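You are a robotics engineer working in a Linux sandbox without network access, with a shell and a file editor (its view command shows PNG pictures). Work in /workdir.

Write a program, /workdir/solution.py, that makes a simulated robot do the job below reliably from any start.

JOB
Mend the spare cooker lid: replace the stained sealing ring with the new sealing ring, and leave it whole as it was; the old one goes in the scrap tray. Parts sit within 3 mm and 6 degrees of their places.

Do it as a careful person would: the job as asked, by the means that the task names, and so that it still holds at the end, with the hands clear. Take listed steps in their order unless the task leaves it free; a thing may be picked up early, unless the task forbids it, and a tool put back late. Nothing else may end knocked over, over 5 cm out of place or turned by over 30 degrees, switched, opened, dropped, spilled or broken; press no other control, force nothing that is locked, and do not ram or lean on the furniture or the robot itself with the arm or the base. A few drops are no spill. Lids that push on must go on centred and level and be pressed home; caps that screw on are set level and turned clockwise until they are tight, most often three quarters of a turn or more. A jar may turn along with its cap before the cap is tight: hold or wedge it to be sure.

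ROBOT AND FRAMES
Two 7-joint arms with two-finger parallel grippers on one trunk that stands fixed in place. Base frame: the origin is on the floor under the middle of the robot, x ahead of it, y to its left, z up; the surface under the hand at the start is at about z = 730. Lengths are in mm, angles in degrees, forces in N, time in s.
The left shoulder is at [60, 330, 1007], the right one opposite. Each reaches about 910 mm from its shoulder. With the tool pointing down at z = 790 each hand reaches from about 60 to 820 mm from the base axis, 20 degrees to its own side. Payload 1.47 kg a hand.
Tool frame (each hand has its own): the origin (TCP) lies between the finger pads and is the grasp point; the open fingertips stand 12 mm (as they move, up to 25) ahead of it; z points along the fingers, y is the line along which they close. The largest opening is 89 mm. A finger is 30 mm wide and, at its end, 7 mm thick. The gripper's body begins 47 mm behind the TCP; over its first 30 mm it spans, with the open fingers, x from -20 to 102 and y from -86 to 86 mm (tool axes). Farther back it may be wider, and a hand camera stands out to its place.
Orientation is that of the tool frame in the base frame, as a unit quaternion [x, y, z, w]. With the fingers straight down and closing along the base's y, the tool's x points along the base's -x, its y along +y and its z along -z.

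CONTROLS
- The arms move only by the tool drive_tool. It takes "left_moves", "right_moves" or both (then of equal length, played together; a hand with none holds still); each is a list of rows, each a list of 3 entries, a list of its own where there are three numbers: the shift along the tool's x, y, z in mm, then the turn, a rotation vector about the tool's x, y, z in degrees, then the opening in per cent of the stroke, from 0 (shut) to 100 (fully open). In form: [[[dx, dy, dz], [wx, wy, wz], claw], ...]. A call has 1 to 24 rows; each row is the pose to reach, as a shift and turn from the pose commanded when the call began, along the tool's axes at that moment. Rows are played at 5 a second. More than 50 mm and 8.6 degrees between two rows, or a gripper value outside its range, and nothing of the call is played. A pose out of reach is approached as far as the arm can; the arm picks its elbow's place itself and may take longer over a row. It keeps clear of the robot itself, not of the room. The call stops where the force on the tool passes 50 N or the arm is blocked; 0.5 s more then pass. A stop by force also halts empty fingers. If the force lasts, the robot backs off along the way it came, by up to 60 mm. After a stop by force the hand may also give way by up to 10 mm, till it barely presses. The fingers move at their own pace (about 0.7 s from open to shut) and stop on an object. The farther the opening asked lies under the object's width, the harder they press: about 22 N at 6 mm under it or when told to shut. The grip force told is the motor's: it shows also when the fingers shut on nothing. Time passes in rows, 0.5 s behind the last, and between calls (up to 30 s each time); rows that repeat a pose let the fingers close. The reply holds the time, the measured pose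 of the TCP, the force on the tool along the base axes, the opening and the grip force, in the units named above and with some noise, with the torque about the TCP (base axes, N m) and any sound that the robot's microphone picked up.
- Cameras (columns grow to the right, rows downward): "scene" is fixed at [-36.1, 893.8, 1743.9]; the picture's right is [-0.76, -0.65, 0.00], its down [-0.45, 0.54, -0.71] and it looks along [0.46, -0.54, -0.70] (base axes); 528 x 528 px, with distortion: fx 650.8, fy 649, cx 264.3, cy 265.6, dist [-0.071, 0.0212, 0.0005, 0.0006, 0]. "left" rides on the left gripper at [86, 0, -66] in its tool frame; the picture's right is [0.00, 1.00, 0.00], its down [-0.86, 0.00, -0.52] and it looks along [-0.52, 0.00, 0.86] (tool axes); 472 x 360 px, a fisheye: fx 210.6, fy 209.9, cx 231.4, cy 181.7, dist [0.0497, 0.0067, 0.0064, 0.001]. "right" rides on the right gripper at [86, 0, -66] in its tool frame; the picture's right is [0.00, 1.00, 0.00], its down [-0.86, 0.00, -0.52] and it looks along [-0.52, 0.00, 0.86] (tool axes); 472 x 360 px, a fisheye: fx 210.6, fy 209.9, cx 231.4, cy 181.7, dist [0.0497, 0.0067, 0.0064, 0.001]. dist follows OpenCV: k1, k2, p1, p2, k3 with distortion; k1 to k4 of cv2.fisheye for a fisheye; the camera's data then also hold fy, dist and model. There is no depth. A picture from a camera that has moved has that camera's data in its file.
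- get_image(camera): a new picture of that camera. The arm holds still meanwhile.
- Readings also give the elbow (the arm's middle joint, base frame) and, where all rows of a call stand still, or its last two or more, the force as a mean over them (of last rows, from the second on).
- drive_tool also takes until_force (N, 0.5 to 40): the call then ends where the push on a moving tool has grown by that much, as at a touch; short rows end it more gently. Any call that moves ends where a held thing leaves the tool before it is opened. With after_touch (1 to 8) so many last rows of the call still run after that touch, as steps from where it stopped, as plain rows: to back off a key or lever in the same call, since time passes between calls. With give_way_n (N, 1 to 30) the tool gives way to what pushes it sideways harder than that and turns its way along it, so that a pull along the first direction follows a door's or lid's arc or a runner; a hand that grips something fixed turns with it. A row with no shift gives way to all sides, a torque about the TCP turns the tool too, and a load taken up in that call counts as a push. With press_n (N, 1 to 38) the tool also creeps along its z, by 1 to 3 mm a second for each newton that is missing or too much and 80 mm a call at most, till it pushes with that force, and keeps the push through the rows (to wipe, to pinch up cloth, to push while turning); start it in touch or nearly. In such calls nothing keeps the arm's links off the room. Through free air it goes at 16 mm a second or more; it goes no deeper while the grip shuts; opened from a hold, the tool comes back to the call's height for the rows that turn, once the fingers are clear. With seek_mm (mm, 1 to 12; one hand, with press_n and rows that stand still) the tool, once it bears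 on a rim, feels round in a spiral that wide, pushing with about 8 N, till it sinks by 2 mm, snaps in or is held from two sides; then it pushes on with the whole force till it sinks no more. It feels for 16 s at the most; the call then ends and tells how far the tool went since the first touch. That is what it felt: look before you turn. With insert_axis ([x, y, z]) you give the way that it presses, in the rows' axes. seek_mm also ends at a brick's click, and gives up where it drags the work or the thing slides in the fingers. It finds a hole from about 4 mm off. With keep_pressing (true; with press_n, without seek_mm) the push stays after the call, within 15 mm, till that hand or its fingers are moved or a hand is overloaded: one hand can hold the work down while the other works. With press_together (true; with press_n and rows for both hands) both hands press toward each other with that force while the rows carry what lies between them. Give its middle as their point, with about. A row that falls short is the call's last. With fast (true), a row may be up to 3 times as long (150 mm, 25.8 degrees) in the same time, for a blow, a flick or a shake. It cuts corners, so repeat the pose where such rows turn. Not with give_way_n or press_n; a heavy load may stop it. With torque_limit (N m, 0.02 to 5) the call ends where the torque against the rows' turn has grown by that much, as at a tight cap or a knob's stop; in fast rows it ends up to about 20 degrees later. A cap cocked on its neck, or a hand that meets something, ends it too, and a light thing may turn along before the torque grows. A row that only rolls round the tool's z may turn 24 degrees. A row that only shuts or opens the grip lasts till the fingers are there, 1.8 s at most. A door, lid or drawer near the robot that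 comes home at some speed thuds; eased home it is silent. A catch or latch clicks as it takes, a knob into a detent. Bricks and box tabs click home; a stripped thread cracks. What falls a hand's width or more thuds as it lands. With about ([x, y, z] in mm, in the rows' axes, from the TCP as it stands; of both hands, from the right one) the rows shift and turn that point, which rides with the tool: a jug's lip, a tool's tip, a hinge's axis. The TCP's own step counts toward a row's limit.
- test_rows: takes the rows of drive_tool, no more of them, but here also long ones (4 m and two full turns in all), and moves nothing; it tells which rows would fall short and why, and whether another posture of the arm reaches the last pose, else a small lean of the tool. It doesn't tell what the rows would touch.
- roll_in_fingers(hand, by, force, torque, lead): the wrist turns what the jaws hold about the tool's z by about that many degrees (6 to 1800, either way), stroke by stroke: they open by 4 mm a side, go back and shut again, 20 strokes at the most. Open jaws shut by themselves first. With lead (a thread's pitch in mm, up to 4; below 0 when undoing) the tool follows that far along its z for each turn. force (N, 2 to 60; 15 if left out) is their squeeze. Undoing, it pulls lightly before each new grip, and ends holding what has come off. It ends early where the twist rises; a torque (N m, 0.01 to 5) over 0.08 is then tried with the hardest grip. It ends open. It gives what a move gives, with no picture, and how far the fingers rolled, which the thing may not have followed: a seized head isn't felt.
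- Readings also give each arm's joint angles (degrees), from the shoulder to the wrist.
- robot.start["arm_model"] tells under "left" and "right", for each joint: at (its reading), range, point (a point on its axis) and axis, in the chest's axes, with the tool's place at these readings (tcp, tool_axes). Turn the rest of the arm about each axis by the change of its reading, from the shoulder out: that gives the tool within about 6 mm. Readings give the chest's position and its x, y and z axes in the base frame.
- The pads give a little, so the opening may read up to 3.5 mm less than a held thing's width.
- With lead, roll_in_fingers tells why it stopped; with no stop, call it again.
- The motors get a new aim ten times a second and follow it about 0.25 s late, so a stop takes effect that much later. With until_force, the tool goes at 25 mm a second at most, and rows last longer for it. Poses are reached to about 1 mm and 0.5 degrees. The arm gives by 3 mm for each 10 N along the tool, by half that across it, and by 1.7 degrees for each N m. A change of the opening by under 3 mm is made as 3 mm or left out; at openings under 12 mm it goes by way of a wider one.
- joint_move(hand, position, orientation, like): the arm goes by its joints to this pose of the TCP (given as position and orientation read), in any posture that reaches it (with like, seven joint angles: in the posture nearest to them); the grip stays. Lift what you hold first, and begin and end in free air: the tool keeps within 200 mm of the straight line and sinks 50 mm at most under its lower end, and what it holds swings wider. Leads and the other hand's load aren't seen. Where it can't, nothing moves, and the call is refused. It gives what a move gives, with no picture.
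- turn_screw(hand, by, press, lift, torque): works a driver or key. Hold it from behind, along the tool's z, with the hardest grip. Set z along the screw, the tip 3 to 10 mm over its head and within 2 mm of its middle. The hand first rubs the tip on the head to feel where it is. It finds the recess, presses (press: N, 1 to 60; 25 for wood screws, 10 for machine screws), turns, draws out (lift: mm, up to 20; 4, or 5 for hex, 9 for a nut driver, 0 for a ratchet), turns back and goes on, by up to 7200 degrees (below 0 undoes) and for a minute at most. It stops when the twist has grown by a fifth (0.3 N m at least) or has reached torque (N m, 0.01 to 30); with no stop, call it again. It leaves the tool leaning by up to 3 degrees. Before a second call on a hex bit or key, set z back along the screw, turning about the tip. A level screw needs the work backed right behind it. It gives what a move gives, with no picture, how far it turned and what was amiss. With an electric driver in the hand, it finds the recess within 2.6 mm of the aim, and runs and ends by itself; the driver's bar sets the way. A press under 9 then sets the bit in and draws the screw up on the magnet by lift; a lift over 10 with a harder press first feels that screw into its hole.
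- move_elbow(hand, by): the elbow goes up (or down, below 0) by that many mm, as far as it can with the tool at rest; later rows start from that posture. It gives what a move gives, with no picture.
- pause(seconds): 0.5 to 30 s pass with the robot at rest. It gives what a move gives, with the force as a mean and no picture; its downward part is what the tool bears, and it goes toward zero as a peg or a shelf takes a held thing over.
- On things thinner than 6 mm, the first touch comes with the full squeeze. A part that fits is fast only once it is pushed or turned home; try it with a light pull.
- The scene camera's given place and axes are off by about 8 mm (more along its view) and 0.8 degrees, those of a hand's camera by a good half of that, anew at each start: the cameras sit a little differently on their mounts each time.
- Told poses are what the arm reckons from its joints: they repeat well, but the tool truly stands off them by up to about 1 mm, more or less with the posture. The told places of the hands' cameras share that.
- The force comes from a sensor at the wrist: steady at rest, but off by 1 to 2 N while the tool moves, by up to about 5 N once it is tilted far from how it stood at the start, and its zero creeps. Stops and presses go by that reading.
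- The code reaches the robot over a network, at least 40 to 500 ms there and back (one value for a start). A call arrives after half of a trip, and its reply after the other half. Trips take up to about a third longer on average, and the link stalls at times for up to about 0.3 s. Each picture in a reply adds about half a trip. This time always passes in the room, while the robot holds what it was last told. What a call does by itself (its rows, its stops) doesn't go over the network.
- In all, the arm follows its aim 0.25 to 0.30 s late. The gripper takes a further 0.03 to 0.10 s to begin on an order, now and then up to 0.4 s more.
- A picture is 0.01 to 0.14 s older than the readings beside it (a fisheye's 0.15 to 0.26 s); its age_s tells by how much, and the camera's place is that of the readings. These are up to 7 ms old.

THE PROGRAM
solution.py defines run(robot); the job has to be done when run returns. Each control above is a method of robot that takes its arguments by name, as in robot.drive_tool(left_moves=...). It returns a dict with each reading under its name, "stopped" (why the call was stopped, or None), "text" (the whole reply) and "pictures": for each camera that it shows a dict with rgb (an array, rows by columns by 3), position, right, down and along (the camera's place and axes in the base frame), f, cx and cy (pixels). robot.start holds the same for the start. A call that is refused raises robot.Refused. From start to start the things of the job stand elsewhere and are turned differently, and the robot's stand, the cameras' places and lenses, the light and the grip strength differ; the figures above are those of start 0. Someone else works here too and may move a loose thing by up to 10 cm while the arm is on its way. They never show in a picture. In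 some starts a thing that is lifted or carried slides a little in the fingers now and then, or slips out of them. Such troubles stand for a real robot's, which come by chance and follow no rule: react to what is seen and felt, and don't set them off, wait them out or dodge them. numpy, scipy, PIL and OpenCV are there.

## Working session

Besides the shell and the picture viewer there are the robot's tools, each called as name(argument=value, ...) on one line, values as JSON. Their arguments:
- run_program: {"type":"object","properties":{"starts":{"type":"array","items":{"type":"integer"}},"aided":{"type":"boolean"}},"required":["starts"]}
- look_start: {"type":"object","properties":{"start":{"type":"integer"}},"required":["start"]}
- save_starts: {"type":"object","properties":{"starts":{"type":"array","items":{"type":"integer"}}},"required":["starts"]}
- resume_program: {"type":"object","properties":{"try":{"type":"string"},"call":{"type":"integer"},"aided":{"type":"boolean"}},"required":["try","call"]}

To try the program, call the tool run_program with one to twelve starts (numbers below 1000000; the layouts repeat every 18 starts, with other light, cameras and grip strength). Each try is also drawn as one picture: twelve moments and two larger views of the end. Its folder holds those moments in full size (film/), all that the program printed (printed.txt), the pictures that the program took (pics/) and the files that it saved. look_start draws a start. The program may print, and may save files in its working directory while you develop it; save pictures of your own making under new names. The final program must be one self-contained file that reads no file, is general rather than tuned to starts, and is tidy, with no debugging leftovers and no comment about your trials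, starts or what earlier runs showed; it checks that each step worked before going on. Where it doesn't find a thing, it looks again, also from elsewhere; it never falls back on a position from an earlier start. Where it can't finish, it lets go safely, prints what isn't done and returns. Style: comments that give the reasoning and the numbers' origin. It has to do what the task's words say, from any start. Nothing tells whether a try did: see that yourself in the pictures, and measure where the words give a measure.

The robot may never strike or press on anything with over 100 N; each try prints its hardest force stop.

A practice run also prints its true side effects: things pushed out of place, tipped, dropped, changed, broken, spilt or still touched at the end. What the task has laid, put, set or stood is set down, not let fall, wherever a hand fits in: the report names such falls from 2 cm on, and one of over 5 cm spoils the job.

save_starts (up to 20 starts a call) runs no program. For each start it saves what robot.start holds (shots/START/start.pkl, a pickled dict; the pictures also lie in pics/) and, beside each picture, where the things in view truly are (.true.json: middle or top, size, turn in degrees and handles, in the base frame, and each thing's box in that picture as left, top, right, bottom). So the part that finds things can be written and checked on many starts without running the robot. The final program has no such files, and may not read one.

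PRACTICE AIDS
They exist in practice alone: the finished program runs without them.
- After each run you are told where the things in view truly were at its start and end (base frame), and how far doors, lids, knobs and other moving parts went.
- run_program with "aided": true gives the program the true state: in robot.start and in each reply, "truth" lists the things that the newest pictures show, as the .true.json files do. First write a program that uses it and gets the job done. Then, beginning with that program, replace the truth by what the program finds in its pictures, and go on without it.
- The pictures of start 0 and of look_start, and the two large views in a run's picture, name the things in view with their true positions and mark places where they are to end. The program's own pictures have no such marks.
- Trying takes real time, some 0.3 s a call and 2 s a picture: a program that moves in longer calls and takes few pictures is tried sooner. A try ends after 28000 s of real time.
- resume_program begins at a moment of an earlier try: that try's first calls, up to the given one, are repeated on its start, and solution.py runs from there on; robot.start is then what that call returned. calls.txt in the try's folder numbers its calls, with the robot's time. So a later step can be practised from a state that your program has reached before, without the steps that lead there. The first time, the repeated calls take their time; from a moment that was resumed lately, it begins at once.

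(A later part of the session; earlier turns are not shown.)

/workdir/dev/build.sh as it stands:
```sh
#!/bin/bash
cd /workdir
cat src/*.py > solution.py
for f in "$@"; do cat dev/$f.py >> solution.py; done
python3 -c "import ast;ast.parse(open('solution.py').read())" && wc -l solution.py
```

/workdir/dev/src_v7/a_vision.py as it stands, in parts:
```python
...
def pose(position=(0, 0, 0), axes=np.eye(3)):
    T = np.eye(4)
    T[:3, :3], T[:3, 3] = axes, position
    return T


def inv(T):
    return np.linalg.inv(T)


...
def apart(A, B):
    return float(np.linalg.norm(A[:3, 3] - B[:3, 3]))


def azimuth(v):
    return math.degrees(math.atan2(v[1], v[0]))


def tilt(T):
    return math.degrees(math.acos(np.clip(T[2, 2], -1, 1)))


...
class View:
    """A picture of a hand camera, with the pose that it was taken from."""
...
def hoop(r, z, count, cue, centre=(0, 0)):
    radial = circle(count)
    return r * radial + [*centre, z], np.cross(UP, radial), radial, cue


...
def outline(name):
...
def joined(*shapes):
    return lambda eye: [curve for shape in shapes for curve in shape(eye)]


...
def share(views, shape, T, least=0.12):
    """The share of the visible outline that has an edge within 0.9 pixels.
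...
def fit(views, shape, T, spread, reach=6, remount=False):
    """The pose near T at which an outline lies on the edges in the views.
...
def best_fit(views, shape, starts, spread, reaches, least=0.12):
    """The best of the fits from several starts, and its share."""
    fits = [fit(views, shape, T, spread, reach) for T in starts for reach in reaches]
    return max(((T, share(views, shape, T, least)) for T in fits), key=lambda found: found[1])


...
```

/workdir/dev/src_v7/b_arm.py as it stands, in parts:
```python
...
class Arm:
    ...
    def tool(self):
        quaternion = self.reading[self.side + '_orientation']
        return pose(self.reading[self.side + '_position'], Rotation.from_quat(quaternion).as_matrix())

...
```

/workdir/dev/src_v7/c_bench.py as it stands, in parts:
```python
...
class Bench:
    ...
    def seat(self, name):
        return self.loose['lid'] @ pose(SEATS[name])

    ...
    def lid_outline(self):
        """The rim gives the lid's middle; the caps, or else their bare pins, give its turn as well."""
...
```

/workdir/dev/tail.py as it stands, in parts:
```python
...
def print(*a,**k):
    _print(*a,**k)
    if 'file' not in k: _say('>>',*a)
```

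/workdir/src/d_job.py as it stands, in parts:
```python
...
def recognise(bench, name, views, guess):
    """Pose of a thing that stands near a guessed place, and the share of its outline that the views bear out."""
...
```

run_program(starts=[1324,1325,1326,1327,1328,1329,1330,1331,1332,1333,1334,1335])

```text
start 1324: the program ran to its end; ended at 536 s after 263 calls; force stops 0; side effects: none; picture: runs/037_start1324/film.png
truly, at the start (base frame, mm): new sealing ring middle [477.0, 329.0, 738.0], turned -66.0 degrees; liner plate middle [600.0, 40.0, 814.0], turned -90.0 degrees; liner retaining cap middle [600.0, 40.0, 833.0], turned -90.0 degrees; vent shield middle [600.0, 96.0, 817.0], turned -90.0 degrees; float valve cap middle [640.0, 0.0, 815.0], turned -90.0 degrees; stained sealing ring middle [600.0, 40.0, 796.0], turned -90.0 degrees; scrap top [550.0, -255.0, 734.0], turned -89.0 degrees; scrap tray middle [550.0, -255.0, 740.0], turned -89.0 degrees; spare cooker lid middle [600.0, 40.0, 787.0], turned -90.0 degrees
truly, at the end (base frame, mm): new sealing ring middle [599.0, 41.0, 796.0], turned -65.0 degrees; liner plate middle [599.0, 41.0, 814.0], turned -90.0 degrees; liner retaining cap middle [599.0, 41.0, 833.0], turned -91.0 degrees; vent shield middle [598.0, 97.0, 817.0], turned -90.0 degrees; float valve cap middle [639.0, 1.0, 815.0], turned -95.0 degrees; stained sealing ring middle [551.0, -254.0, 742.0], turned -31.0 degrees; scrap top [550.0, -255.0, 734.0], turned -89.0 degrees
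liner plate: it is not in the hand; trying again
retaining cap: it has slid in the hand; trying again
The lid has its new ring and is whole again; the stained ring is in the scrap tray.

start 1325: the program ran to its end; ended at 485 s after 243 calls; force stops 0; side effects: none; picture: runs/037_start1325/film.png
truly, at the start (base frame, mm): new sealing ring middle [623.0, 304.0, 738.0], turned 56.0 degrees; liner plate middle [650.0, -10.0, 814.0], turned -90.0 degrees; liner retaining cap middle [650.0, -10.0, 833.0], turned -90.0 degrees; vent shield middle [650.0, 46.0, 817.0], turned -90.0 degrees; float valve cap middle [690.0, -50.0, 815.0], turned -90.0 degrees; stained sealing ring middle [650.0, -10.0, 796.0], turned -90.0 degrees; scrap top [584.0, -309.0, 734.0], turned -61.0 degrees; spare cooker lid middle [650.0, -10.0, 787.0], turned -90.0 degrees; scrap tray middle [584.0, -309.0, 740.0], turned -61.0 degrees
truly, at the end (base frame, mm): new sealing ring middle [648.0, -10.0, 796.0], turned 57.0 degrees; liner plate middle [649.0, -9.0, 814.0], turned -90.0 degrees; liner retaining cap middle [649.0, -10.0, 833.0], turned -89.0 degrees; vent shield middle [648.0, 46.0, 817.0], turned -90.0 degrees; float valve cap middle [689.0, -49.0, 815.0], turned -92.0 degrees; stained sealing ring middle [584.0, -307.0, 742.0], turned -60.0 degrees; scrap top [584.0, -309.0, 734.0], turned -61.0 degrees
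The lid has its new ring and is whole again; the stained ring is in the scrap tray.

start 1326: the program ran to its end; ended at 500 s after 267 calls; force stops 0; side effects: none; picture: runs/037_start1326/film.png
truly, at the start (base frame, mm): new sealing ring middle [586.0, 318.0, 738.0], turned 67.0 degrees; liner plate middle [600.0, 40.0, 814.0], turned -90.0 degrees; liner retaining cap middle [600.0, 40.0, 833.0], turned -90.0 degrees; vent shield middle [600.0, 96.0, 817.0], turned -90.0 degrees; float valve cap middle [640.0, 0.0, 815.0], turned -90.0 degrees; stained sealing ring middle [600.0, 40.0, 796.0], turned -90.0 degrees; scrap top [515.0, -245.0, 734.0], turned -91.0 degrees; spare cooker lid middle [600.0, 40.0, 787.0], turned -90.0 degrees; scrap tray middle [515.0, -245.0, 740.0], turned -91.0 degrees
truly, at the end (base frame, mm): new sealing ring middle [598.0, 40.0, 796.0], turned 69.0 degrees; liner plate middle [600.0, 40.0, 814.0], turned -90.0 degrees; liner retaining cap middle [599.0, 41.0, 833.0], turned -91.0 degrees; vent shield middle [599.0, 97.0, 817.0], turned -90.0 degrees; float valve cap middle [639.0, 1.0, 815.0], turned -90.0 degrees; stained sealing ring middle [515.0, -243.0, 742.0], turned -21.0 degrees; scrap top [515.0, -245.0, 734.0], turned -91.0 degrees
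The lid has its new ring and is whole again; the stained ring is in the scrap tray.

start 1327: the program ran to its end; ended at 429 s after 233 calls; force stops 0; side effects: none; picture: runs/037_start1327/film.png
truly, at the start (base frame, mm): new sealing ring middle [524.0, 314.0, 738.0], turned -59.0 degrees; liner plate middle [600.0, -10.0, 814.0], turned -90.0 degrees; liner retaining cap middle [600.0, -10.0, 833.0], turned -90.0 degrees; vent shield middle [600.0, 46.0, 817.0], turned -90.0 degrees; float valve cap middle [640.0, -50.0, 815.0], turned -90.0 degrees; stained sealing ring middle [600.0, -10.0, 796.0], turned -90.0 degrees; scrap top [587.0, -283.0, 734.0], turned -82.0 degrees; scrap tray middle [587.0, -283.0, 740.0], turned -82.0 degrees; spare cooker lid middle [600.0, -10.0, 787.0], turned -90.0 degrees
truly, at the end (base frame, mm): new sealing ring middle [598.0, -11.0, 796.0], turned -59.0 degrees; liner plate middle [599.0, -10.0, 814.0], turned -90.0 degrees; liner retaining cap middle [599.0, -10.0, 833.0], turned -90.0 degrees; vent shield middle [599.0, 46.0, 817.0], turned -85.0 degrees; float valve cap middle [639.0, -50.0, 815.0], turned -88.0 degrees; stained sealing ring middle [588.0, -282.0, 742.0], turned -82.0 degrees; scrap top [587.0, -283.0, 734.0], turned -82.0 degrees
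The lid has its new ring and is whole again; the stained ring is in the scrap tray.

start 1328: the program ran to its end; ended at 450 s after 244 calls; force stops 0; side effects: none; picture: runs/037_start1328/film.png
truly, at the start (base frame, mm): new sealing ring middle [437.0, 282.0, 738.0], turned 59.0 degrees; liner plate middle [550.0, -10.0, 814.0], turned -90.0 degrees; liner retaining cap middle [550.0, -10.0, 833.0], turned -90.0 degrees; vent shield middle [550.0, 46.0, 817.0], turned -90.0 degrees; float valve cap middle [590.0, -50.0, 815.0], turned -90.0 degrees; stained sealing ring middle [550.0, -10.0, 796.0], turned -90.0 degrees; scrap top [449.0, -278.0, 734.0], turned -90.0 degrees; scrap tray middle [449.0, -278.0, 740.0], turned -90.0 degrees; spare cooker lid middle [550.0, -10.0, 787.0], turned -90.0 degrees
truly, at the end (base frame, mm): new sealing ring middle [437.0, 282.0, 738.0], turned 59.0 degrees; liner plate middle [310.0, -45.0, 740.0], turned -90.0 degrees; liner retaining cap middle [315.0, 106.0, 740.0], turned -90.0 degrees; vent shield middle [630.0, -199.0, 739.0], turned -90.0 degrees; float valve cap middle [380.0, 106.0, 738.0], turned -89.0 degrees; stained sealing ring middle [551.0, -14.0, 799.0], turned -91.0 degrees; scrap top [449.0, -278.0, 734.0], turned -90.0 degrees
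stained ring: it is not in the hand; trying again
stained ring: the lid is not where it was; trying again
stained ring: the lid is not where it was; trying again
stained ring: the lid is not where it was; trying again
stained ring: the lid is not where it was; trying again
stained ring: the lid is not where it was; trying again
stained ring: the lid is not where it was; trying again
stained ring: the lid is not where it was; trying again
Stopped: the stained ring kept going wrong. Not done: scrap the stained ring, put on the new ring, put on the liner plate, put on the retaining cap, put on the vent shield, put on the float valve cap, look it all over

start 1329: the program ran to its end; ended at 589 s after 299 calls; force stops 0; side effects: none; picture: runs/037_start1329/film.png
truly, at the start (base frame, mm): new sealing ring middle [614.0, 411.0, 738.0], turned 104.0 degrees; liner plate middle [700.0, 90.0, 814.0], turned -90.0 degrees; liner retaining cap middle [700.0, 90.0, 833.0], turned -90.0 degrees; vent shield middle [700.0, 146.0, 817.0], turned -90.0 degrees; float valve cap middle [740.0, 50.0, 815.0], turned -90.0 degrees; stained sealing ring middle [700.0, 90.0, 796.0], turned -90.0 degrees; scrap top [712.0, -200.0, 734.0], turned -80.0 degrees; scrap tray middle [712.0, -200.0, 740.0], turned -80.0 degrees; spare cooker lid middle [700.0, 90.0, 787.0], turned -90.0 degrees
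truly, at the end (base frame, mm): new sealing ring middle [698.0, 91.0, 796.0], turned 104.0 degrees; liner plate middle [699.0, 91.0, 814.0], turned -90.0 degrees; liner retaining cap middle [698.0, 91.0, 833.0], turned -89.0 degrees; vent shield middle [698.0, 147.0, 817.0], turned -91.0 degrees; float valve cap middle [738.0, 51.0, 815.0], turned -93.0 degrees; stained sealing ring middle [713.0, -200.0, 742.0], turned -81.0 degrees; scrap top [712.0, -200.0, 734.0], turned -80.0 degrees
float valve cap: it did not come to stand on the level; trying again
float valve cap: it did not come to stand on the level; trying again
float valve cap: it did not come to stand on the level; trying again
float valve cap: it did not come to stand on the level; trying again
float valve cap: the float valve cap is not where it was; trying again
liner plate: the fingers did not get hold of it; trying again
The lid has its new ring and is whole again; the stained ring is in the scrap tray.

start 1330: the program ran to its end; ended at 461 s after 235 calls; force stops 0; side effects: none; picture: runs/037_start1330/film.png
truly, at the start (base frame, mm): new sealing ring middle [600.0, 266.0, 738.0], turned -54.0 degrees; liner plate middle [550.0, -60.0, 814.0], turned -90.0 degrees; liner retaining cap middle [550.0, -60.0, 833.0], turned -90.0 degrees; vent shield middle [550.0, -4.0, 817.0], turned -90.0 degrees; float valve cap middle [590.0, -100.0, 815.0], turned -90.0 degrees; stained sealing ring middle [550.0, -60.0, 796.0], turned -90.0 degrees; scrap top [550.0, -354.0, 734.0], turned -102.0 degrees; spare cooker lid middle [550.0, -60.0, 787.0], turned -90.0 degrees; scrap tray middle [550.0, -354.0, 740.0], turned -102.0 degrees
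truly, at the end (base frame, mm): new sealing ring middle [549.0, -60.0, 796.0], turned -55.0 degrees; liner plate middle [549.0, -61.0, 814.0], turned -90.0 degrees; liner retaining cap middle [549.0, -60.0, 833.0], turned -90.0 degrees; vent shield middle [549.0, -4.0, 817.0], turned -91.0 degrees; float valve cap middle [589.0, -100.0, 815.0], turned -88.0 degrees; stained sealing ring middle [550.0, -352.0, 742.0], turned -103.0 degrees; scrap top [550.0, -354.0, 734.0], turned -102.0 degrees
The lid has its new ring and is whole again; the stained ring is in the scrap tray.

start 1331: the program ran to its end; ended at 478 s after 238 calls; force stops 0; side effects: none; picture: runs/037_start1331/film.png
truly, at the start (base frame, mm): new sealing ring middle [592.0, 390.0, 738.0], turned 179.0 degrees; liner plate middle [650.0, 90.0, 814.0], turned -90.0 degrees; liner retaining cap middle [650.0, 90.0, 833.0], turned -90.0 degrees; vent shield middle [650.0, 146.0, 817.0], turned -90.0 degrees; float valve cap middle [690.0, 50.0, 815.0], turned -90.0 degrees; stained sealing ring middle [650.0, 90.0, 796.0], turned -90.0 degrees; scrap top [692.0, -222.0, 734.0], turned -103.0 degrees
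truly, at the end (base frame, mm): new sealing ring middle [650.0, 90.0, 796.0], turned 177.0 degrees; liner plate middle [650.0, 90.0, 814.0], turned -91.0 degrees; liner retaining cap middle [649.0, 90.0, 833.0], turned -91.0 degrees; vent shield middle [650.0, 146.0, 817.0], turned -92.0 degrees; float valve cap middle [689.0, 50.0, 815.0], turned -89.0 degrees; stained sealing ring middle [692.0, -220.0, 742.0], turned -132.0 degrees; scrap top [692.0, -222.0, 734.0], turned -103.0 degrees
The lid has its new ring and is whole again; the stained ring is in the scrap tray.

start 1332: the program ran to its end; ended at 453 s after 240 calls; force stops 0; side effects: none; picture: runs/037_start1332/film.png
truly, at the start (base frame, mm): new sealing ring middle [512.0, 322.0, 738.0], turned 60.0 degrees; liner plate middle [600.0, 40.0, 814.0], turned -90.0 degrees; liner retaining cap middle [600.0, 40.0, 833.0], turned -90.0 degrees; vent shield middle [600.0, 96.0, 817.0], turned -90.0 degrees; float valve cap middle [640.0, 0.0, 815.0], turned -90.0 degrees; stained sealing ring middle [600.0, 40.0, 796.0], turned -90.0 degrees; scrap top [625.0, -281.0, 734.0], turned -83.0 degrees; spare cooker lid middle [600.0, 40.0, 787.0], turned -90.0 degrees
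truly, at the end (base frame, mm): new sealing ring middle [598.0, 41.0, 796.0], turned 60.0 degrees; liner plate middle [599.0, 40.0, 814.0], turned -90.0 degrees; liner retaining cap middle [599.0, 41.0, 833.0], turned -90.0 degrees; vent shield middle [599.0, 97.0, 817.0], turned -94.0 degrees; float valve cap middle [639.0, 1.0, 815.0], turned -93.0 degrees; stained sealing ring middle [626.0, -282.0, 742.0], turned 7.0 degrees; scrap top [625.0, -281.0, 734.0], turned -83.0 degrees
The lid has its new ring and is whole again; the stained ring is in the scrap tray.

start 1333: the program ran to its end; ended at 485 s after 237 calls; force stops 0; side effects: none; picture: runs/037_start1333/film.png
truly, at the start (base frame, mm): new sealing ring middle [689.0, 219.0, 738.0], turned -68.0 degrees; liner plate middle [700.0, -60.0, 814.0], turned -90.0 degrees; liner retaining cap middle [700.0, -60.0, 833.0], turned -90.0 degrees; vent shield middle [700.0, -4.0, 817.0], turned -90.0 degrees; float valve cap middle [740.0, -100.0, 815.0], turned -90.0 degrees; stained sealing ring middle [700.0, -60.0, 796.0], turned -90.0 degrees; scrap top [640.0, -350.0, 734.0], turned -98.0 degrees; spare cooker lid middle [700.0, -60.0, 787.0], turned -90.0 degrees; scrap tray middle [640.0, -350.0, 740.0], turned -98.0 degrees
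truly, at the end (base frame, mm): new sealing ring middle [700.0, -61.0, 796.0], turned -68.0 degrees; liner plate middle [698.0, -60.0, 814.0], turned -90.0 degrees; liner retaining cap middle [699.0, -60.0, 833.0], turned -90.0 degrees; vent shield middle [699.0, -4.0, 817.0], turned -85.0 degrees; float valve cap middle [739.0, -100.0, 815.0], turned -89.0 degrees; stained sealing ring middle [640.0, -349.0, 742.0], turned -99.0 degrees; scrap top [640.0, -350.0, 734.0], turned -98.0 degrees
The lid has its new ring and is whole again; the stained ring is in the scrap tray.

start 1334: the program ran to its end; ended at 455 s after 234 calls; force stops 0; side effects: none; picture: runs/037_start1334/film.png
truly, at the start (base frame, mm): new sealing ring middle [631.0, 294.0, 738.0], turned 117.0 degrees; liner plate middle [650.0, -60.0, 814.0], turned -90.0 degrees; liner retaining cap middle [650.0, -60.0, 833.0], turned -90.0 degrees; vent shield middle [650.0, -4.0, 817.0], turned -90.0 degrees; float valve cap middle [690.0, -100.0, 815.0], turned -90.0 degrees; stained sealing ring middle [650.0, -60.0, 796.0], turned -90.0 degrees; scrap top [587.0, -329.0, 734.0], turned -89.0 degrees; scrap tray middle [587.0, -329.0, 740.0], turned -89.0 degrees; spare cooker lid middle [650.0, -60.0, 787.0], turned -90.0 degrees
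truly, at the end (base frame, mm): new sealing ring middle [650.0, -61.0, 796.0], turned 117.0 degrees; liner plate middle [649.0, -60.0, 814.0], turned -90.0 degrees; liner retaining cap middle [649.0, -61.0, 833.0], turned -79.0 degrees; vent shield middle [649.0, -5.0, 817.0], turned -88.0 degrees; float valve cap middle [689.0, -101.0, 815.0], turned -92.0 degrees; stained sealing ring middle [587.0, -327.0, 742.0], turned -89.0 degrees; scrap top [587.0, -329.0, 734.0], turned -89.0 degrees
The lid has its new ring and is whole again; the stained ring is in the scrap tray.

start 1335: the program ran to its end; ended at 487 s after 238 calls; force stops 0; side effects: none; picture: runs/037_start1335/film.png
truly, at the start (base frame, mm): new sealing ring middle [582.0, 326.0, 738.0], turned 45.0 degrees; liner plate middle [600.0, 40.0, 814.0], turned -90.0 degrees; liner retaining cap middle [600.0, 40.0, 833.0], turned -90.0 degrees; vent shield middle [600.0, 96.0, 817.0], turned -90.0 degrees; float valve cap middle [640.0, 0.0, 815.0], turned -90.0 degrees; stained sealing ring middle [600.0, 40.0, 796.0], turned -90.0 degrees; scrap top [660.0, -247.0, 734.0], turned -88.0 degrees; spare cooker lid middle [600.0, 40.0, 787.0], turned -90.0 degrees; scrap tray middle [660.0, -247.0, 740.0], turned -88.0 degrees
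truly, at the end (base frame, mm): new sealing ring middle [599.0, 40.0, 796.0], turned 47.0 degrees; liner plate middle [599.0, 41.0, 814.0], turned -90.0 degrees; liner retaining cap middle [598.0, 41.0, 833.0], turned -90.0 degrees; vent shield middle [598.0, 97.0, 817.0], turned -95.0 degrees; float valve cap middle [639.0, 1.0, 815.0], turned -98.0 degrees; stained sealing ring middle [662.0, -249.0, 742.0], turned -88.0 degrees; scrap top [660.0, -247.0, 734.0], turned -88.0 degrees
The lid has its new ring and is whole again; the stained ring is in the scrap tray.
```

```bash
cd /workdir; ls runs/037_start1328/pics | tail -60 | tr '\n' ' '; echo; sed -n 105,150p runs/037_start1328/calls.txt | tr '\n' ';'; diff solution.py runs/037_start1328/solution.py && echo same
```

```text
155_right.json 155_right.png 162_right.json 162_right.png 169_left.json 169_left.png 175_right.json 175_right.png 182_left.json 182_left.png 189_right.json 189_right.png 195_left.json 195_left.png 202_right.json 202_right.png 205_right.json 205_right.png 207_right.json 207_right.png 209_right.json 209_right.png 212_right.json 212_right.png 214_right.json 214_right.png 216_right.json 216_right.png 218_right.json 218_right.png 220_right.json 220_right.png 222_right.json 222_right.png 229_right.json 229_right.png 235_left.json 235_left.png 242_right.json 242_right.png 248_left.json 248_left.png 255_right.json 255_right.png 261_left.json 261_left.png 268_right.json 268_right.png 271_right.json 271_right.png 273_right.json 273_right.png 275_right.json 275_right.png 277_right.json 277_right.png 279_right.json 279_right.png 282_right.json 282_right.png 
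105 213.8 s drive_tool;106 215.1 s drive_tool;107 217.9 s drive_tool;108 219.2 s drive_tool;109 220.4 s drive_tool;110 223.1 s drive_tool;111 223.4 s get_image;112 229.9 s drive_tool;113 230.1 s get_image;114 233.8 s drive_tool;115 234.0 s get_image;116 237.8 s drive_tool;117 238.0 s get_image;118 243.4 s drive_tool;119 243.7 s get_image;120 246.7 s drive_tool;121 246.9 s get_image;122 248.7 s drive_tool;123 248.9 s get_image;124 251.9 s drive_tool;125 252.1 s get_image;126 256.7 s drive_tool;127 258.1 s drive_tool;128 259.0 s joint_move;129 261.4 s drive_tool;130 263.9 s drive_tool;131 264.2 s get_image;132 267.7 s drive_tool;133 269.3 s drive_tool;134 270.2 s joint_move;135 272.6 s drive_tool;136 274.1 s drive_tool;137 274.4 s get_image;138 276.9 s drive_tool;139 278.5 s drive_tool;140 279.4 s joint_move;141 281.8 s drive_tool;142 283.6 s drive_tool;143 283.8 s get_image;144 286.3 s drive_tool;145 288.1 s drive_tool;146 289.0 s joint_move;147 291.4 s drive_tool;148 293.3 s drive_tool;149 293.6 s get_image;150 296.3 s drive_tool;same
```

View /workdir/runs/037_start1328/film.png

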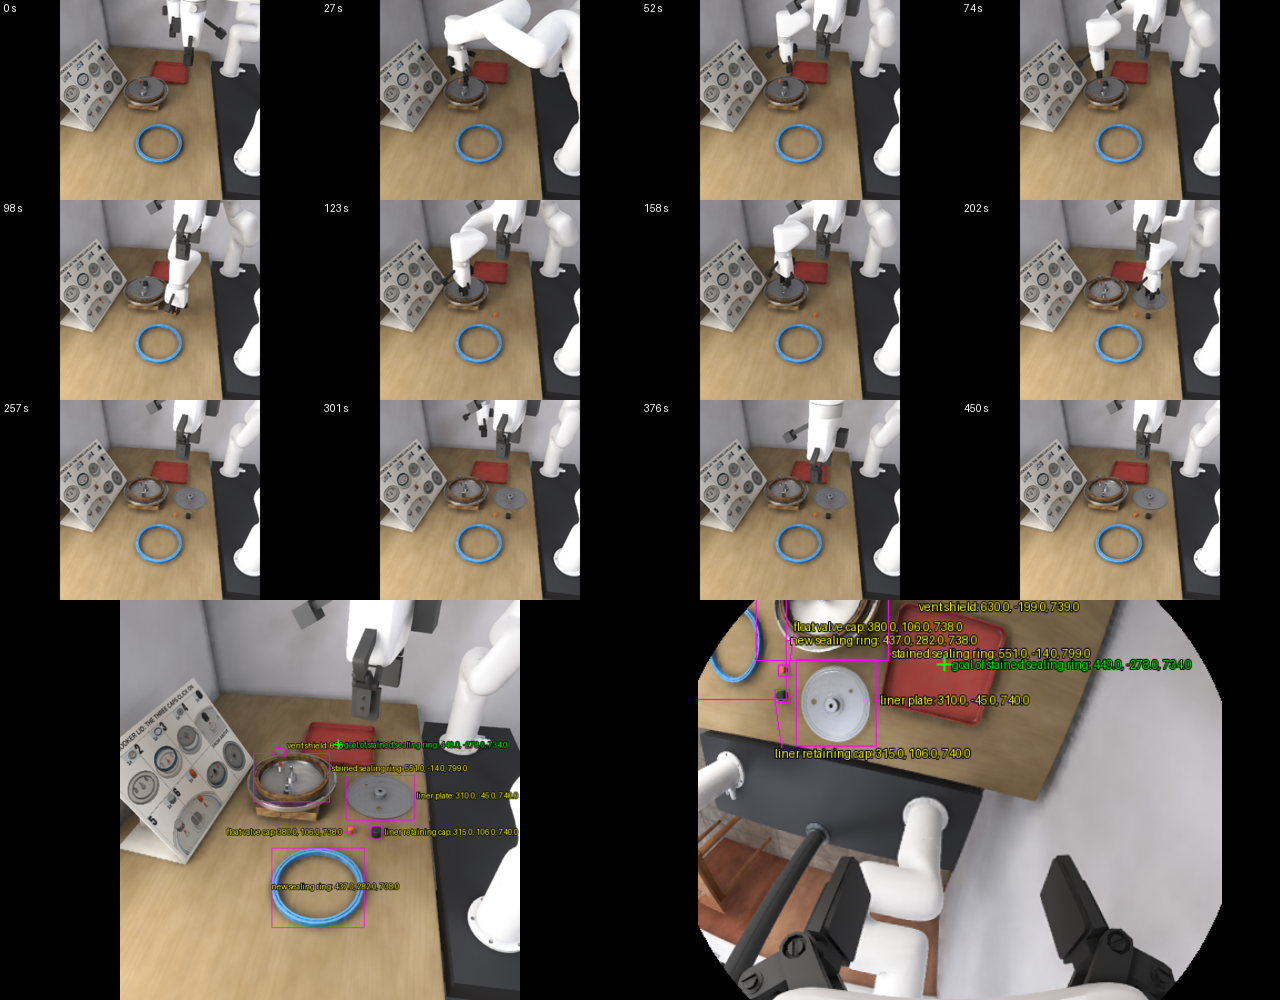

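View /workdir/runs/037_start1329/film.png

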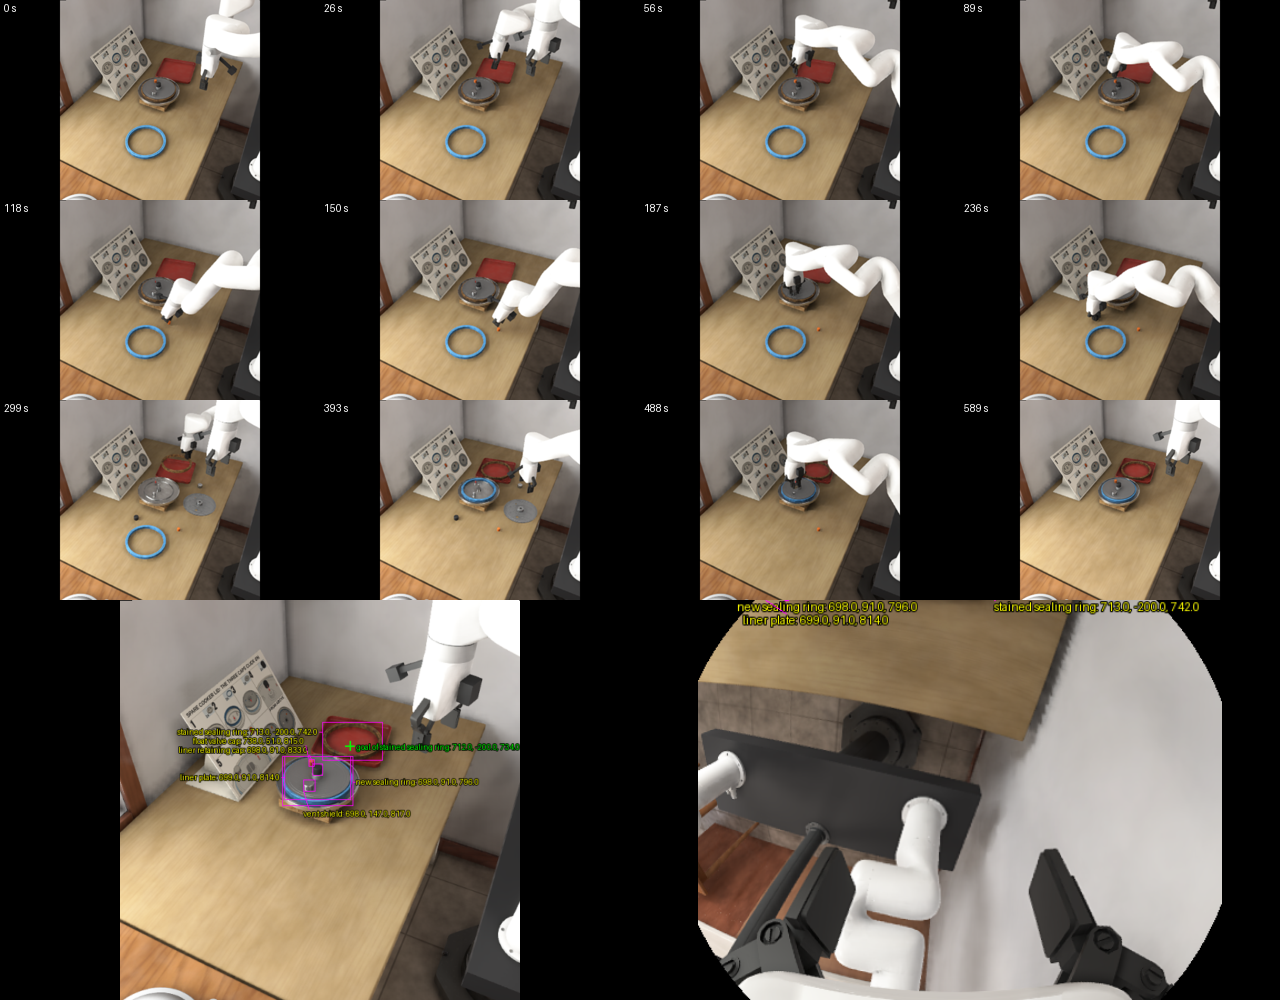

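```bash
cd /workdir; cp solution.py dev/solution_v7_clean.py; dev/build.sh tail; cat dev/l.sh
```

```text
1644 solution.py
#!/bin/bash
# l.sh RUN from to : log lines between two call numbers
awk -v a=$2 -v b=$3 '$1 ~ /^[0-9]+$/ {n=$1} n>=a && n<=b' runs/$1/log.txt | sed -E 's/ +/ /g; s/j7=[-0-9]* //; s/ \((left|right) hand\)//; s/ [0-9]+s / /' | grep -v -E '^[0-9]+ . (jaws<release|release)' | cut -c1-${4:-170}
```

run_program(starts=[1328,1329], aided=true)

```text
start 1328: the program ran to its end; ended at 456 s after 226 calls; force stops 0; side effects: none; picture: runs/038_start1328/film.png
truly, at the start (base frame, mm): new sealing ring middle [437.0, 282.0, 738.0], turned 59.0 degrees; liner plate middle [550.0, -10.0, 814.0], turned -90.0 degrees; liner retaining cap middle [550.0, -10.0, 833.0], turned -90.0 degrees; vent shield middle [550.0, 46.0, 817.0], turned -90.0 degrees; float valve cap middle [590.0, -50.0, 815.0], turned -90.0 degrees; stained sealing ring middle [550.0, -10.0, 796.0], turned -90.0 degrees; scrap top [449.0, -278.0, 734.0], turned -90.0 degrees; scrap tray middle [449.0, -278.0, 740.0], turned -90.0 degrees; spare cooker lid middle [550.0, -10.0, 787.0], turned -90.0 degrees
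truly, at the end (base frame, mm): new sealing ring middle [550.0, -11.0, 796.0], turned 61.0 degrees; liner plate middle [550.0, -11.0, 814.0], turned -90.0 degrees; liner retaining cap middle [549.0, -11.0, 833.0], turned -90.0 degrees; vent shield middle [549.0, 45.0, 817.0], turned -100.0 degrees; float valve cap middle [590.0, -51.0, 815.0], turned -88.0 degrees; stained sealing ring middle [450.0, -276.0, 742.0], turned -90.0 degrees; scrap top [449.0, -278.0, 734.0], turned -90.0 degrees
The lid has its new ring and is whole again; the stained ring is in the scrap tray.

start 1329: the program ran to its end; ended at 575 s after 302 calls; force stops 0; side effects: none; picture: runs/038_start1329/film.png
truly, at the start (base frame, mm): new sealing ring middle [614.0, 411.0, 738.0], turned 104.0 degrees; liner plate middle [700.0, 90.0, 814.0], turned -90.0 degrees; liner retaining cap middle [700.0, 90.0, 833.0], turned -90.0 degrees; vent shield middle [700.0, 146.0, 817.0], turned -90.0 degrees; float valve cap middle [740.0, 50.0, 815.0], turned -90.0 degrees; stained sealing ring middle [700.0, 90.0, 796.0], turned -90.0 degrees; scrap top [712.0, -200.0, 734.0], turned -80.0 degrees; scrap tray middle [712.0, -200.0, 740.0], turned -80.0 degrees; spare cooker lid middle [700.0, 90.0, 787.0], turned -90.0 degrees
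truly, at the end (base frame, mm): new sealing ring middle [699.0, 91.0, 796.0], turned 94.0 degrees; liner plate middle [700.0, 91.0, 814.0], turned -91.0 degrees; liner retaining cap middle [699.0, 91.0, 833.0], turned -91.0 degrees; vent shield middle [700.0, 147.0, 817.0], turned -92.0 degrees; float valve cap middle [739.0, 51.0, 815.0], turned -90.0 degrees; stained sealing ring middle [712.0, -199.0, 742.0], turned -80.0 degrees; scrap top [712.0, -200.0, 734.0], turned -80.0 degrees
new ring: it is not in the hand; trying again
liner plate: it is not in the hand; trying again
The lid has its new ring and is whole again; the stained ring is in the scrap tray.
```

```bash
cd /workdir; cp dev/solution_v7_clean.py solution.py; ls runs/037_start1328/pics/*.png | xargs -n1 basename | head -34 | tr '\n' ' '; cat runs/037_start1328/pics/111_right.json | head -c 900; python3 - <<'E'
import cv2,numpy as np,glob
fs=[f for f in sorted(glob.glob('runs/037_start1328/pics/*.png')) if 100<=int(f.split('/')[-1][:3])<=125]
print([f[-13:] for f in fs])
ims=[]
for f in fs[:9]:
    im=cv2.imread(f); cv2.putText(im,f[-13:-4],(5,20),0,0.6,(0,255,255),2); ims.append(im)
while len(ims)<9: ims.append(0*ims[0])
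cv2.imwrite('v/f1328.png',np.vstack([np.hstack(ims[i:i+3]) for i in (0,3,6)]))
E
```

```text
000_left.png 000_right.png 000_scene.png 006_left.png 009_left.png 012_left.png 014_left.png 017_left.png 025_right.png 028_right.png 032_right.png 035_right.png 039_right.png 051_right.png 067_right.png 075_right.png 090_right.png 097_right.png 110_right.png 114_right.png 121_right.png 128_right.png 130_right.png 139_right.png 142_right.png 144_right.png 146_right.png 149_right.png 151_right.png 153_right.png 155_right.png 162_right.png 169_left.png 175_right.png ['110_right.png', '114_right.png', '121_right.png']xargs: basename: terminated by signal 13
cat: runs/037_start1328/pics/111_right.json: No such file or directory
```

View /workdir/v/f1328.png

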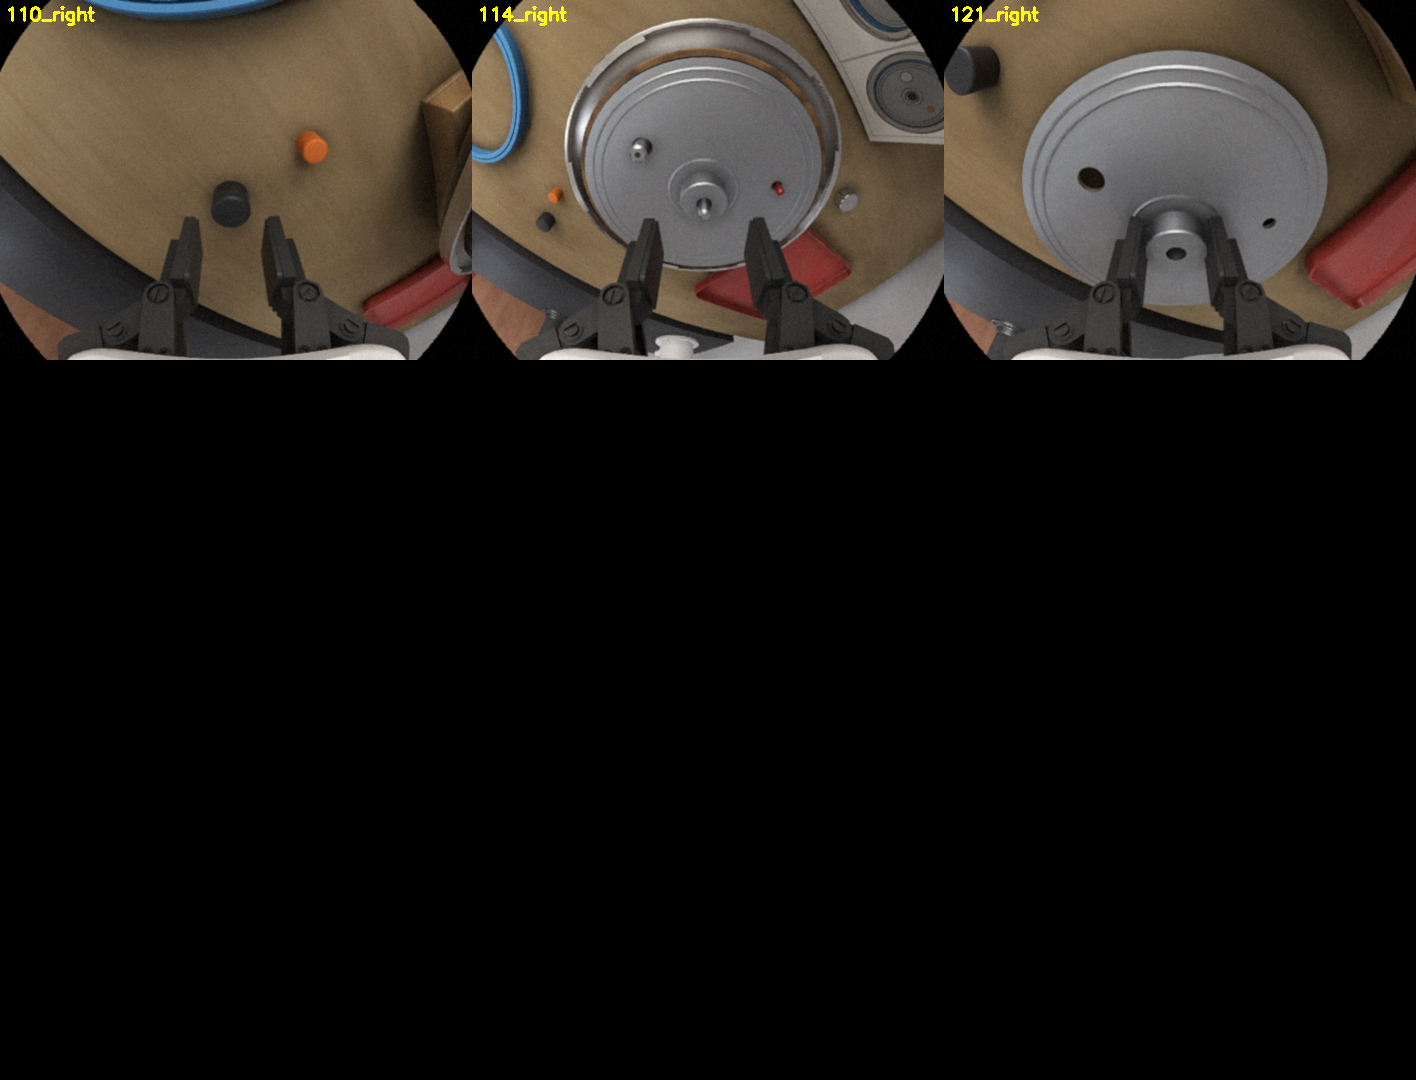

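```bash
cd /workdir; cat runs/037_start1328/pics/130_right.json | tr -d ' \n' | head -c 900; echo; python3 - <<'E'
import cv2,numpy as np,glob
fs=[f for f in sorted(glob.glob('runs/037_start1328/pics/*.png')) if 130<=int(f.split('/')[-1][:3])<=155]
ims=[]
for f in fs[:9]:
    im=cv2.imread(f); cv2.putText(im,f[-13:-4],(5,20),0,0.6,(0,255,255),2); ims.append(im)
cv2.imwrite('v/f1328.png',np.vstack([np.hstack(ims[i:i+3]) for i in (0,3,6)]))
E
```

```text
{"position":[556.7,117.8,933.4],"right":[0.6436,-0.7653,-0.0031],"down":[-0.6526,-0.5508,0.5203],"along":[-0.3999,-0.3328,-0.854],"f":210.6,"cx":231.4,"cy":181.7,"fy":209.9,"dist":[0.0497,0.0067,0.0064,0.001],"model":"fisheye","age_s":0.178}
```

View /workdir/v/f1328.png

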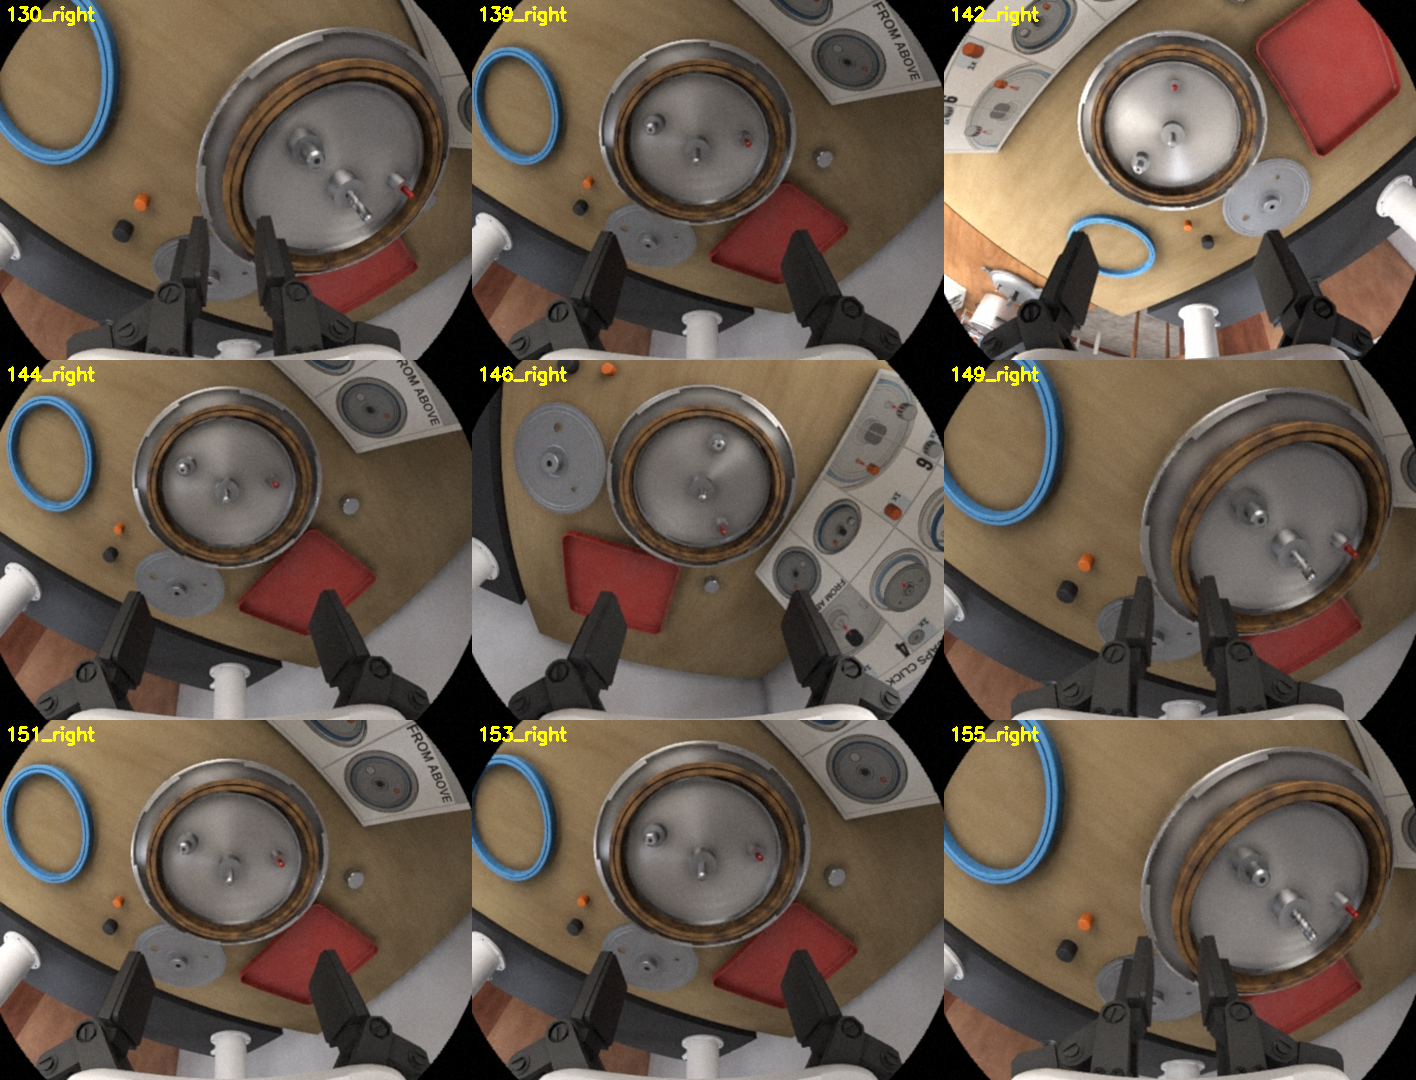

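```bash
cd /workdir; cat > dev/rep.py <<'E'
# offline replay helpers: views from a clean run's pics
import json, glob, cv2, numpy as np, sys
src=''.join(open(f).read() for f in sorted(glob.glob('/workdir/src/*.py'))); exec(src)
def nominal():
    a=np.radians(31.0)
    return None
def pic(run,n):
    f=glob.glob(f'/workdir/runs/{run}/pics/{n:03d}_[lr]*.png'); return [load(x) for x in f]
def load(f):
    p=json.load(open(f[:-4]+'.json')); p['rgb']=cv2.imread(f)[...,::-1].copy(); p['side']=f.split('_')[-1][:-4]
    l,_,r=np.linalg.svd(np.array([p['right'],p['down'],p['along']],float).T); p['cam']=pose(p['position'],l@r); return p
def told_mount():
    l,_,r=np.linalg.svd(np.array([[0,1,0],[-0.856,0,-0.517],[-0.517,0,0.856]],float).T); return pose([86,0,-66],l@r)
def view(run,n,mount=None,w=88.8):
    p=pic(run,n)[0]; M=told_mount(); tool=p['cam']@inv(M)
    return View(p,tool,M if mount is None else mount,w)
def calib(run,ns,lid,bench):
    vs=[view(run,n) for n in ns]; shape=joined(bench.lid_outline(), lambda eye: [hoop(94.2, 77, 120, 'metal')])
    for k in range(1,len(vs)+1):
        lid=fit(vs[:k],shape,lid,[8,8,0,0,0,4],16,remount=True); M=inv(vs[0].tool)@vs[0].camera
        for v in vs: v.camera=v.tool@M
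    return M,lid,share(vs,shape,lid)
def f3(T): return f"{T[0,3]:.1f},{T[1,3]:.1f},{T[2,3]:.1f} yaw={azimuth(T[:3,0]):.1f} tilt={tilt(T):.1f}"
E
cat > dev/r1.py <<'E'
exec(open('/workdir/dev/rep.py').read())
R='037_start1328'; b=Bench()
M,lid,q=calib(R,[25,28,32,35,39],pose([550,-10,730]),b); print(M[:3,3],f3(lid),q)
b.loose['lid']=lid; b.seated={'old'}
for n,w in ((130,26),(149,26),(155,26),(151,88.8),(153,88.8)):
    v=view(R,n,M,w); T,s=best_fit([v],b.lid_outline(),[lid],[5,5,1,0,0,3],(4,12))
    print(n,f3(T),f'{s:.2f}',[f'{share([v],sh,T):.2f}' for sh in (outline('lid'),float_ball,vent_bore)], f3(v.tool))
    T,s=recognise(b,'lid',[v],np.array([550,-10,730.])); print('   rec',f3(T),f'{s:.2f}')
b.seated=set()
vs=[view(R,n,M) for n in (142,144,146)]
for g in ([550,-12,788],[550,-12,800],[550,-12,765]):
    T,s=recognise(b,'old',vs,np.array(g,float)); print('old',f3(T),f'{s:.2f}',apart(T,b.seat('old')))
E
python3 dev/r1.py
```

```text
[ 85.69451816  -0.6797043  -60.37878932] 550.2,-9.0,730.0 yaw=0.0 tilt=0.0 0.8979039490031558
130 550.2,-9.9,730.0 yaw=-0.3 tilt=0.0 0.73 ['0.70', '0.75', '1.00'] 490.6,62.4,867.7 yaw=40.1 tilt=179.7
   rec 550.2,-9.9,730.0 yaw=-0.2 tilt=0.0 0.73
149 550.1,-9.9,730.2 yaw=-0.5 tilt=0.0 0.58 ['0.56', '0.61', '0.71'] 490.3,62.7,868.0 yaw=40.0 tilt=180.0
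   rec 550.1,-9.9,730.0 yaw=-0.5 tilt=0.0 0.57
155 550.0,-10.0,730.2 yaw=-0.2 tilt=0.0 0.59 ['0.53', '0.73', '1.00'] 489.4,62.3,867.6 yaw=40.2 tilt=179.9
   rec 550.0,-10.0,730.0 yaw=-0.2 tilt=0.0 0.57
151 549.9,-9.1,729.8 yaw=0.0 tilt=0.0 0.89 ['0.88', '1.00', '0.86'] 553.4,-7.3,963.5 yaw=33.2 tilt=179.8
   rec 549.9,-9.1,730.0 yaw=0.0 tilt=0.0 0.89
153 550.1,-9.2,729.8 yaw=0.3 tilt=0.0 0.87 ['0.89', '1.00', '0.57'] 541.5,-14.9,943.4 yaw=33.2 tilt=179.8
   rec 550.1,-9.2,730.0 yaw=0.3 tilt=0.0 0.87
old 551.1,-12.0,789.4 yaw=0.0 tilt=0.0 0.69 3.4551318398551336
old 551.1,-12.0,789.5 yaw=0.0 tilt=0.0 0.68 3.5056005051527315
old 551.0,-12.0,789.2 yaw=0.0 tilt=0.0 0.69 3.402589549127283
```

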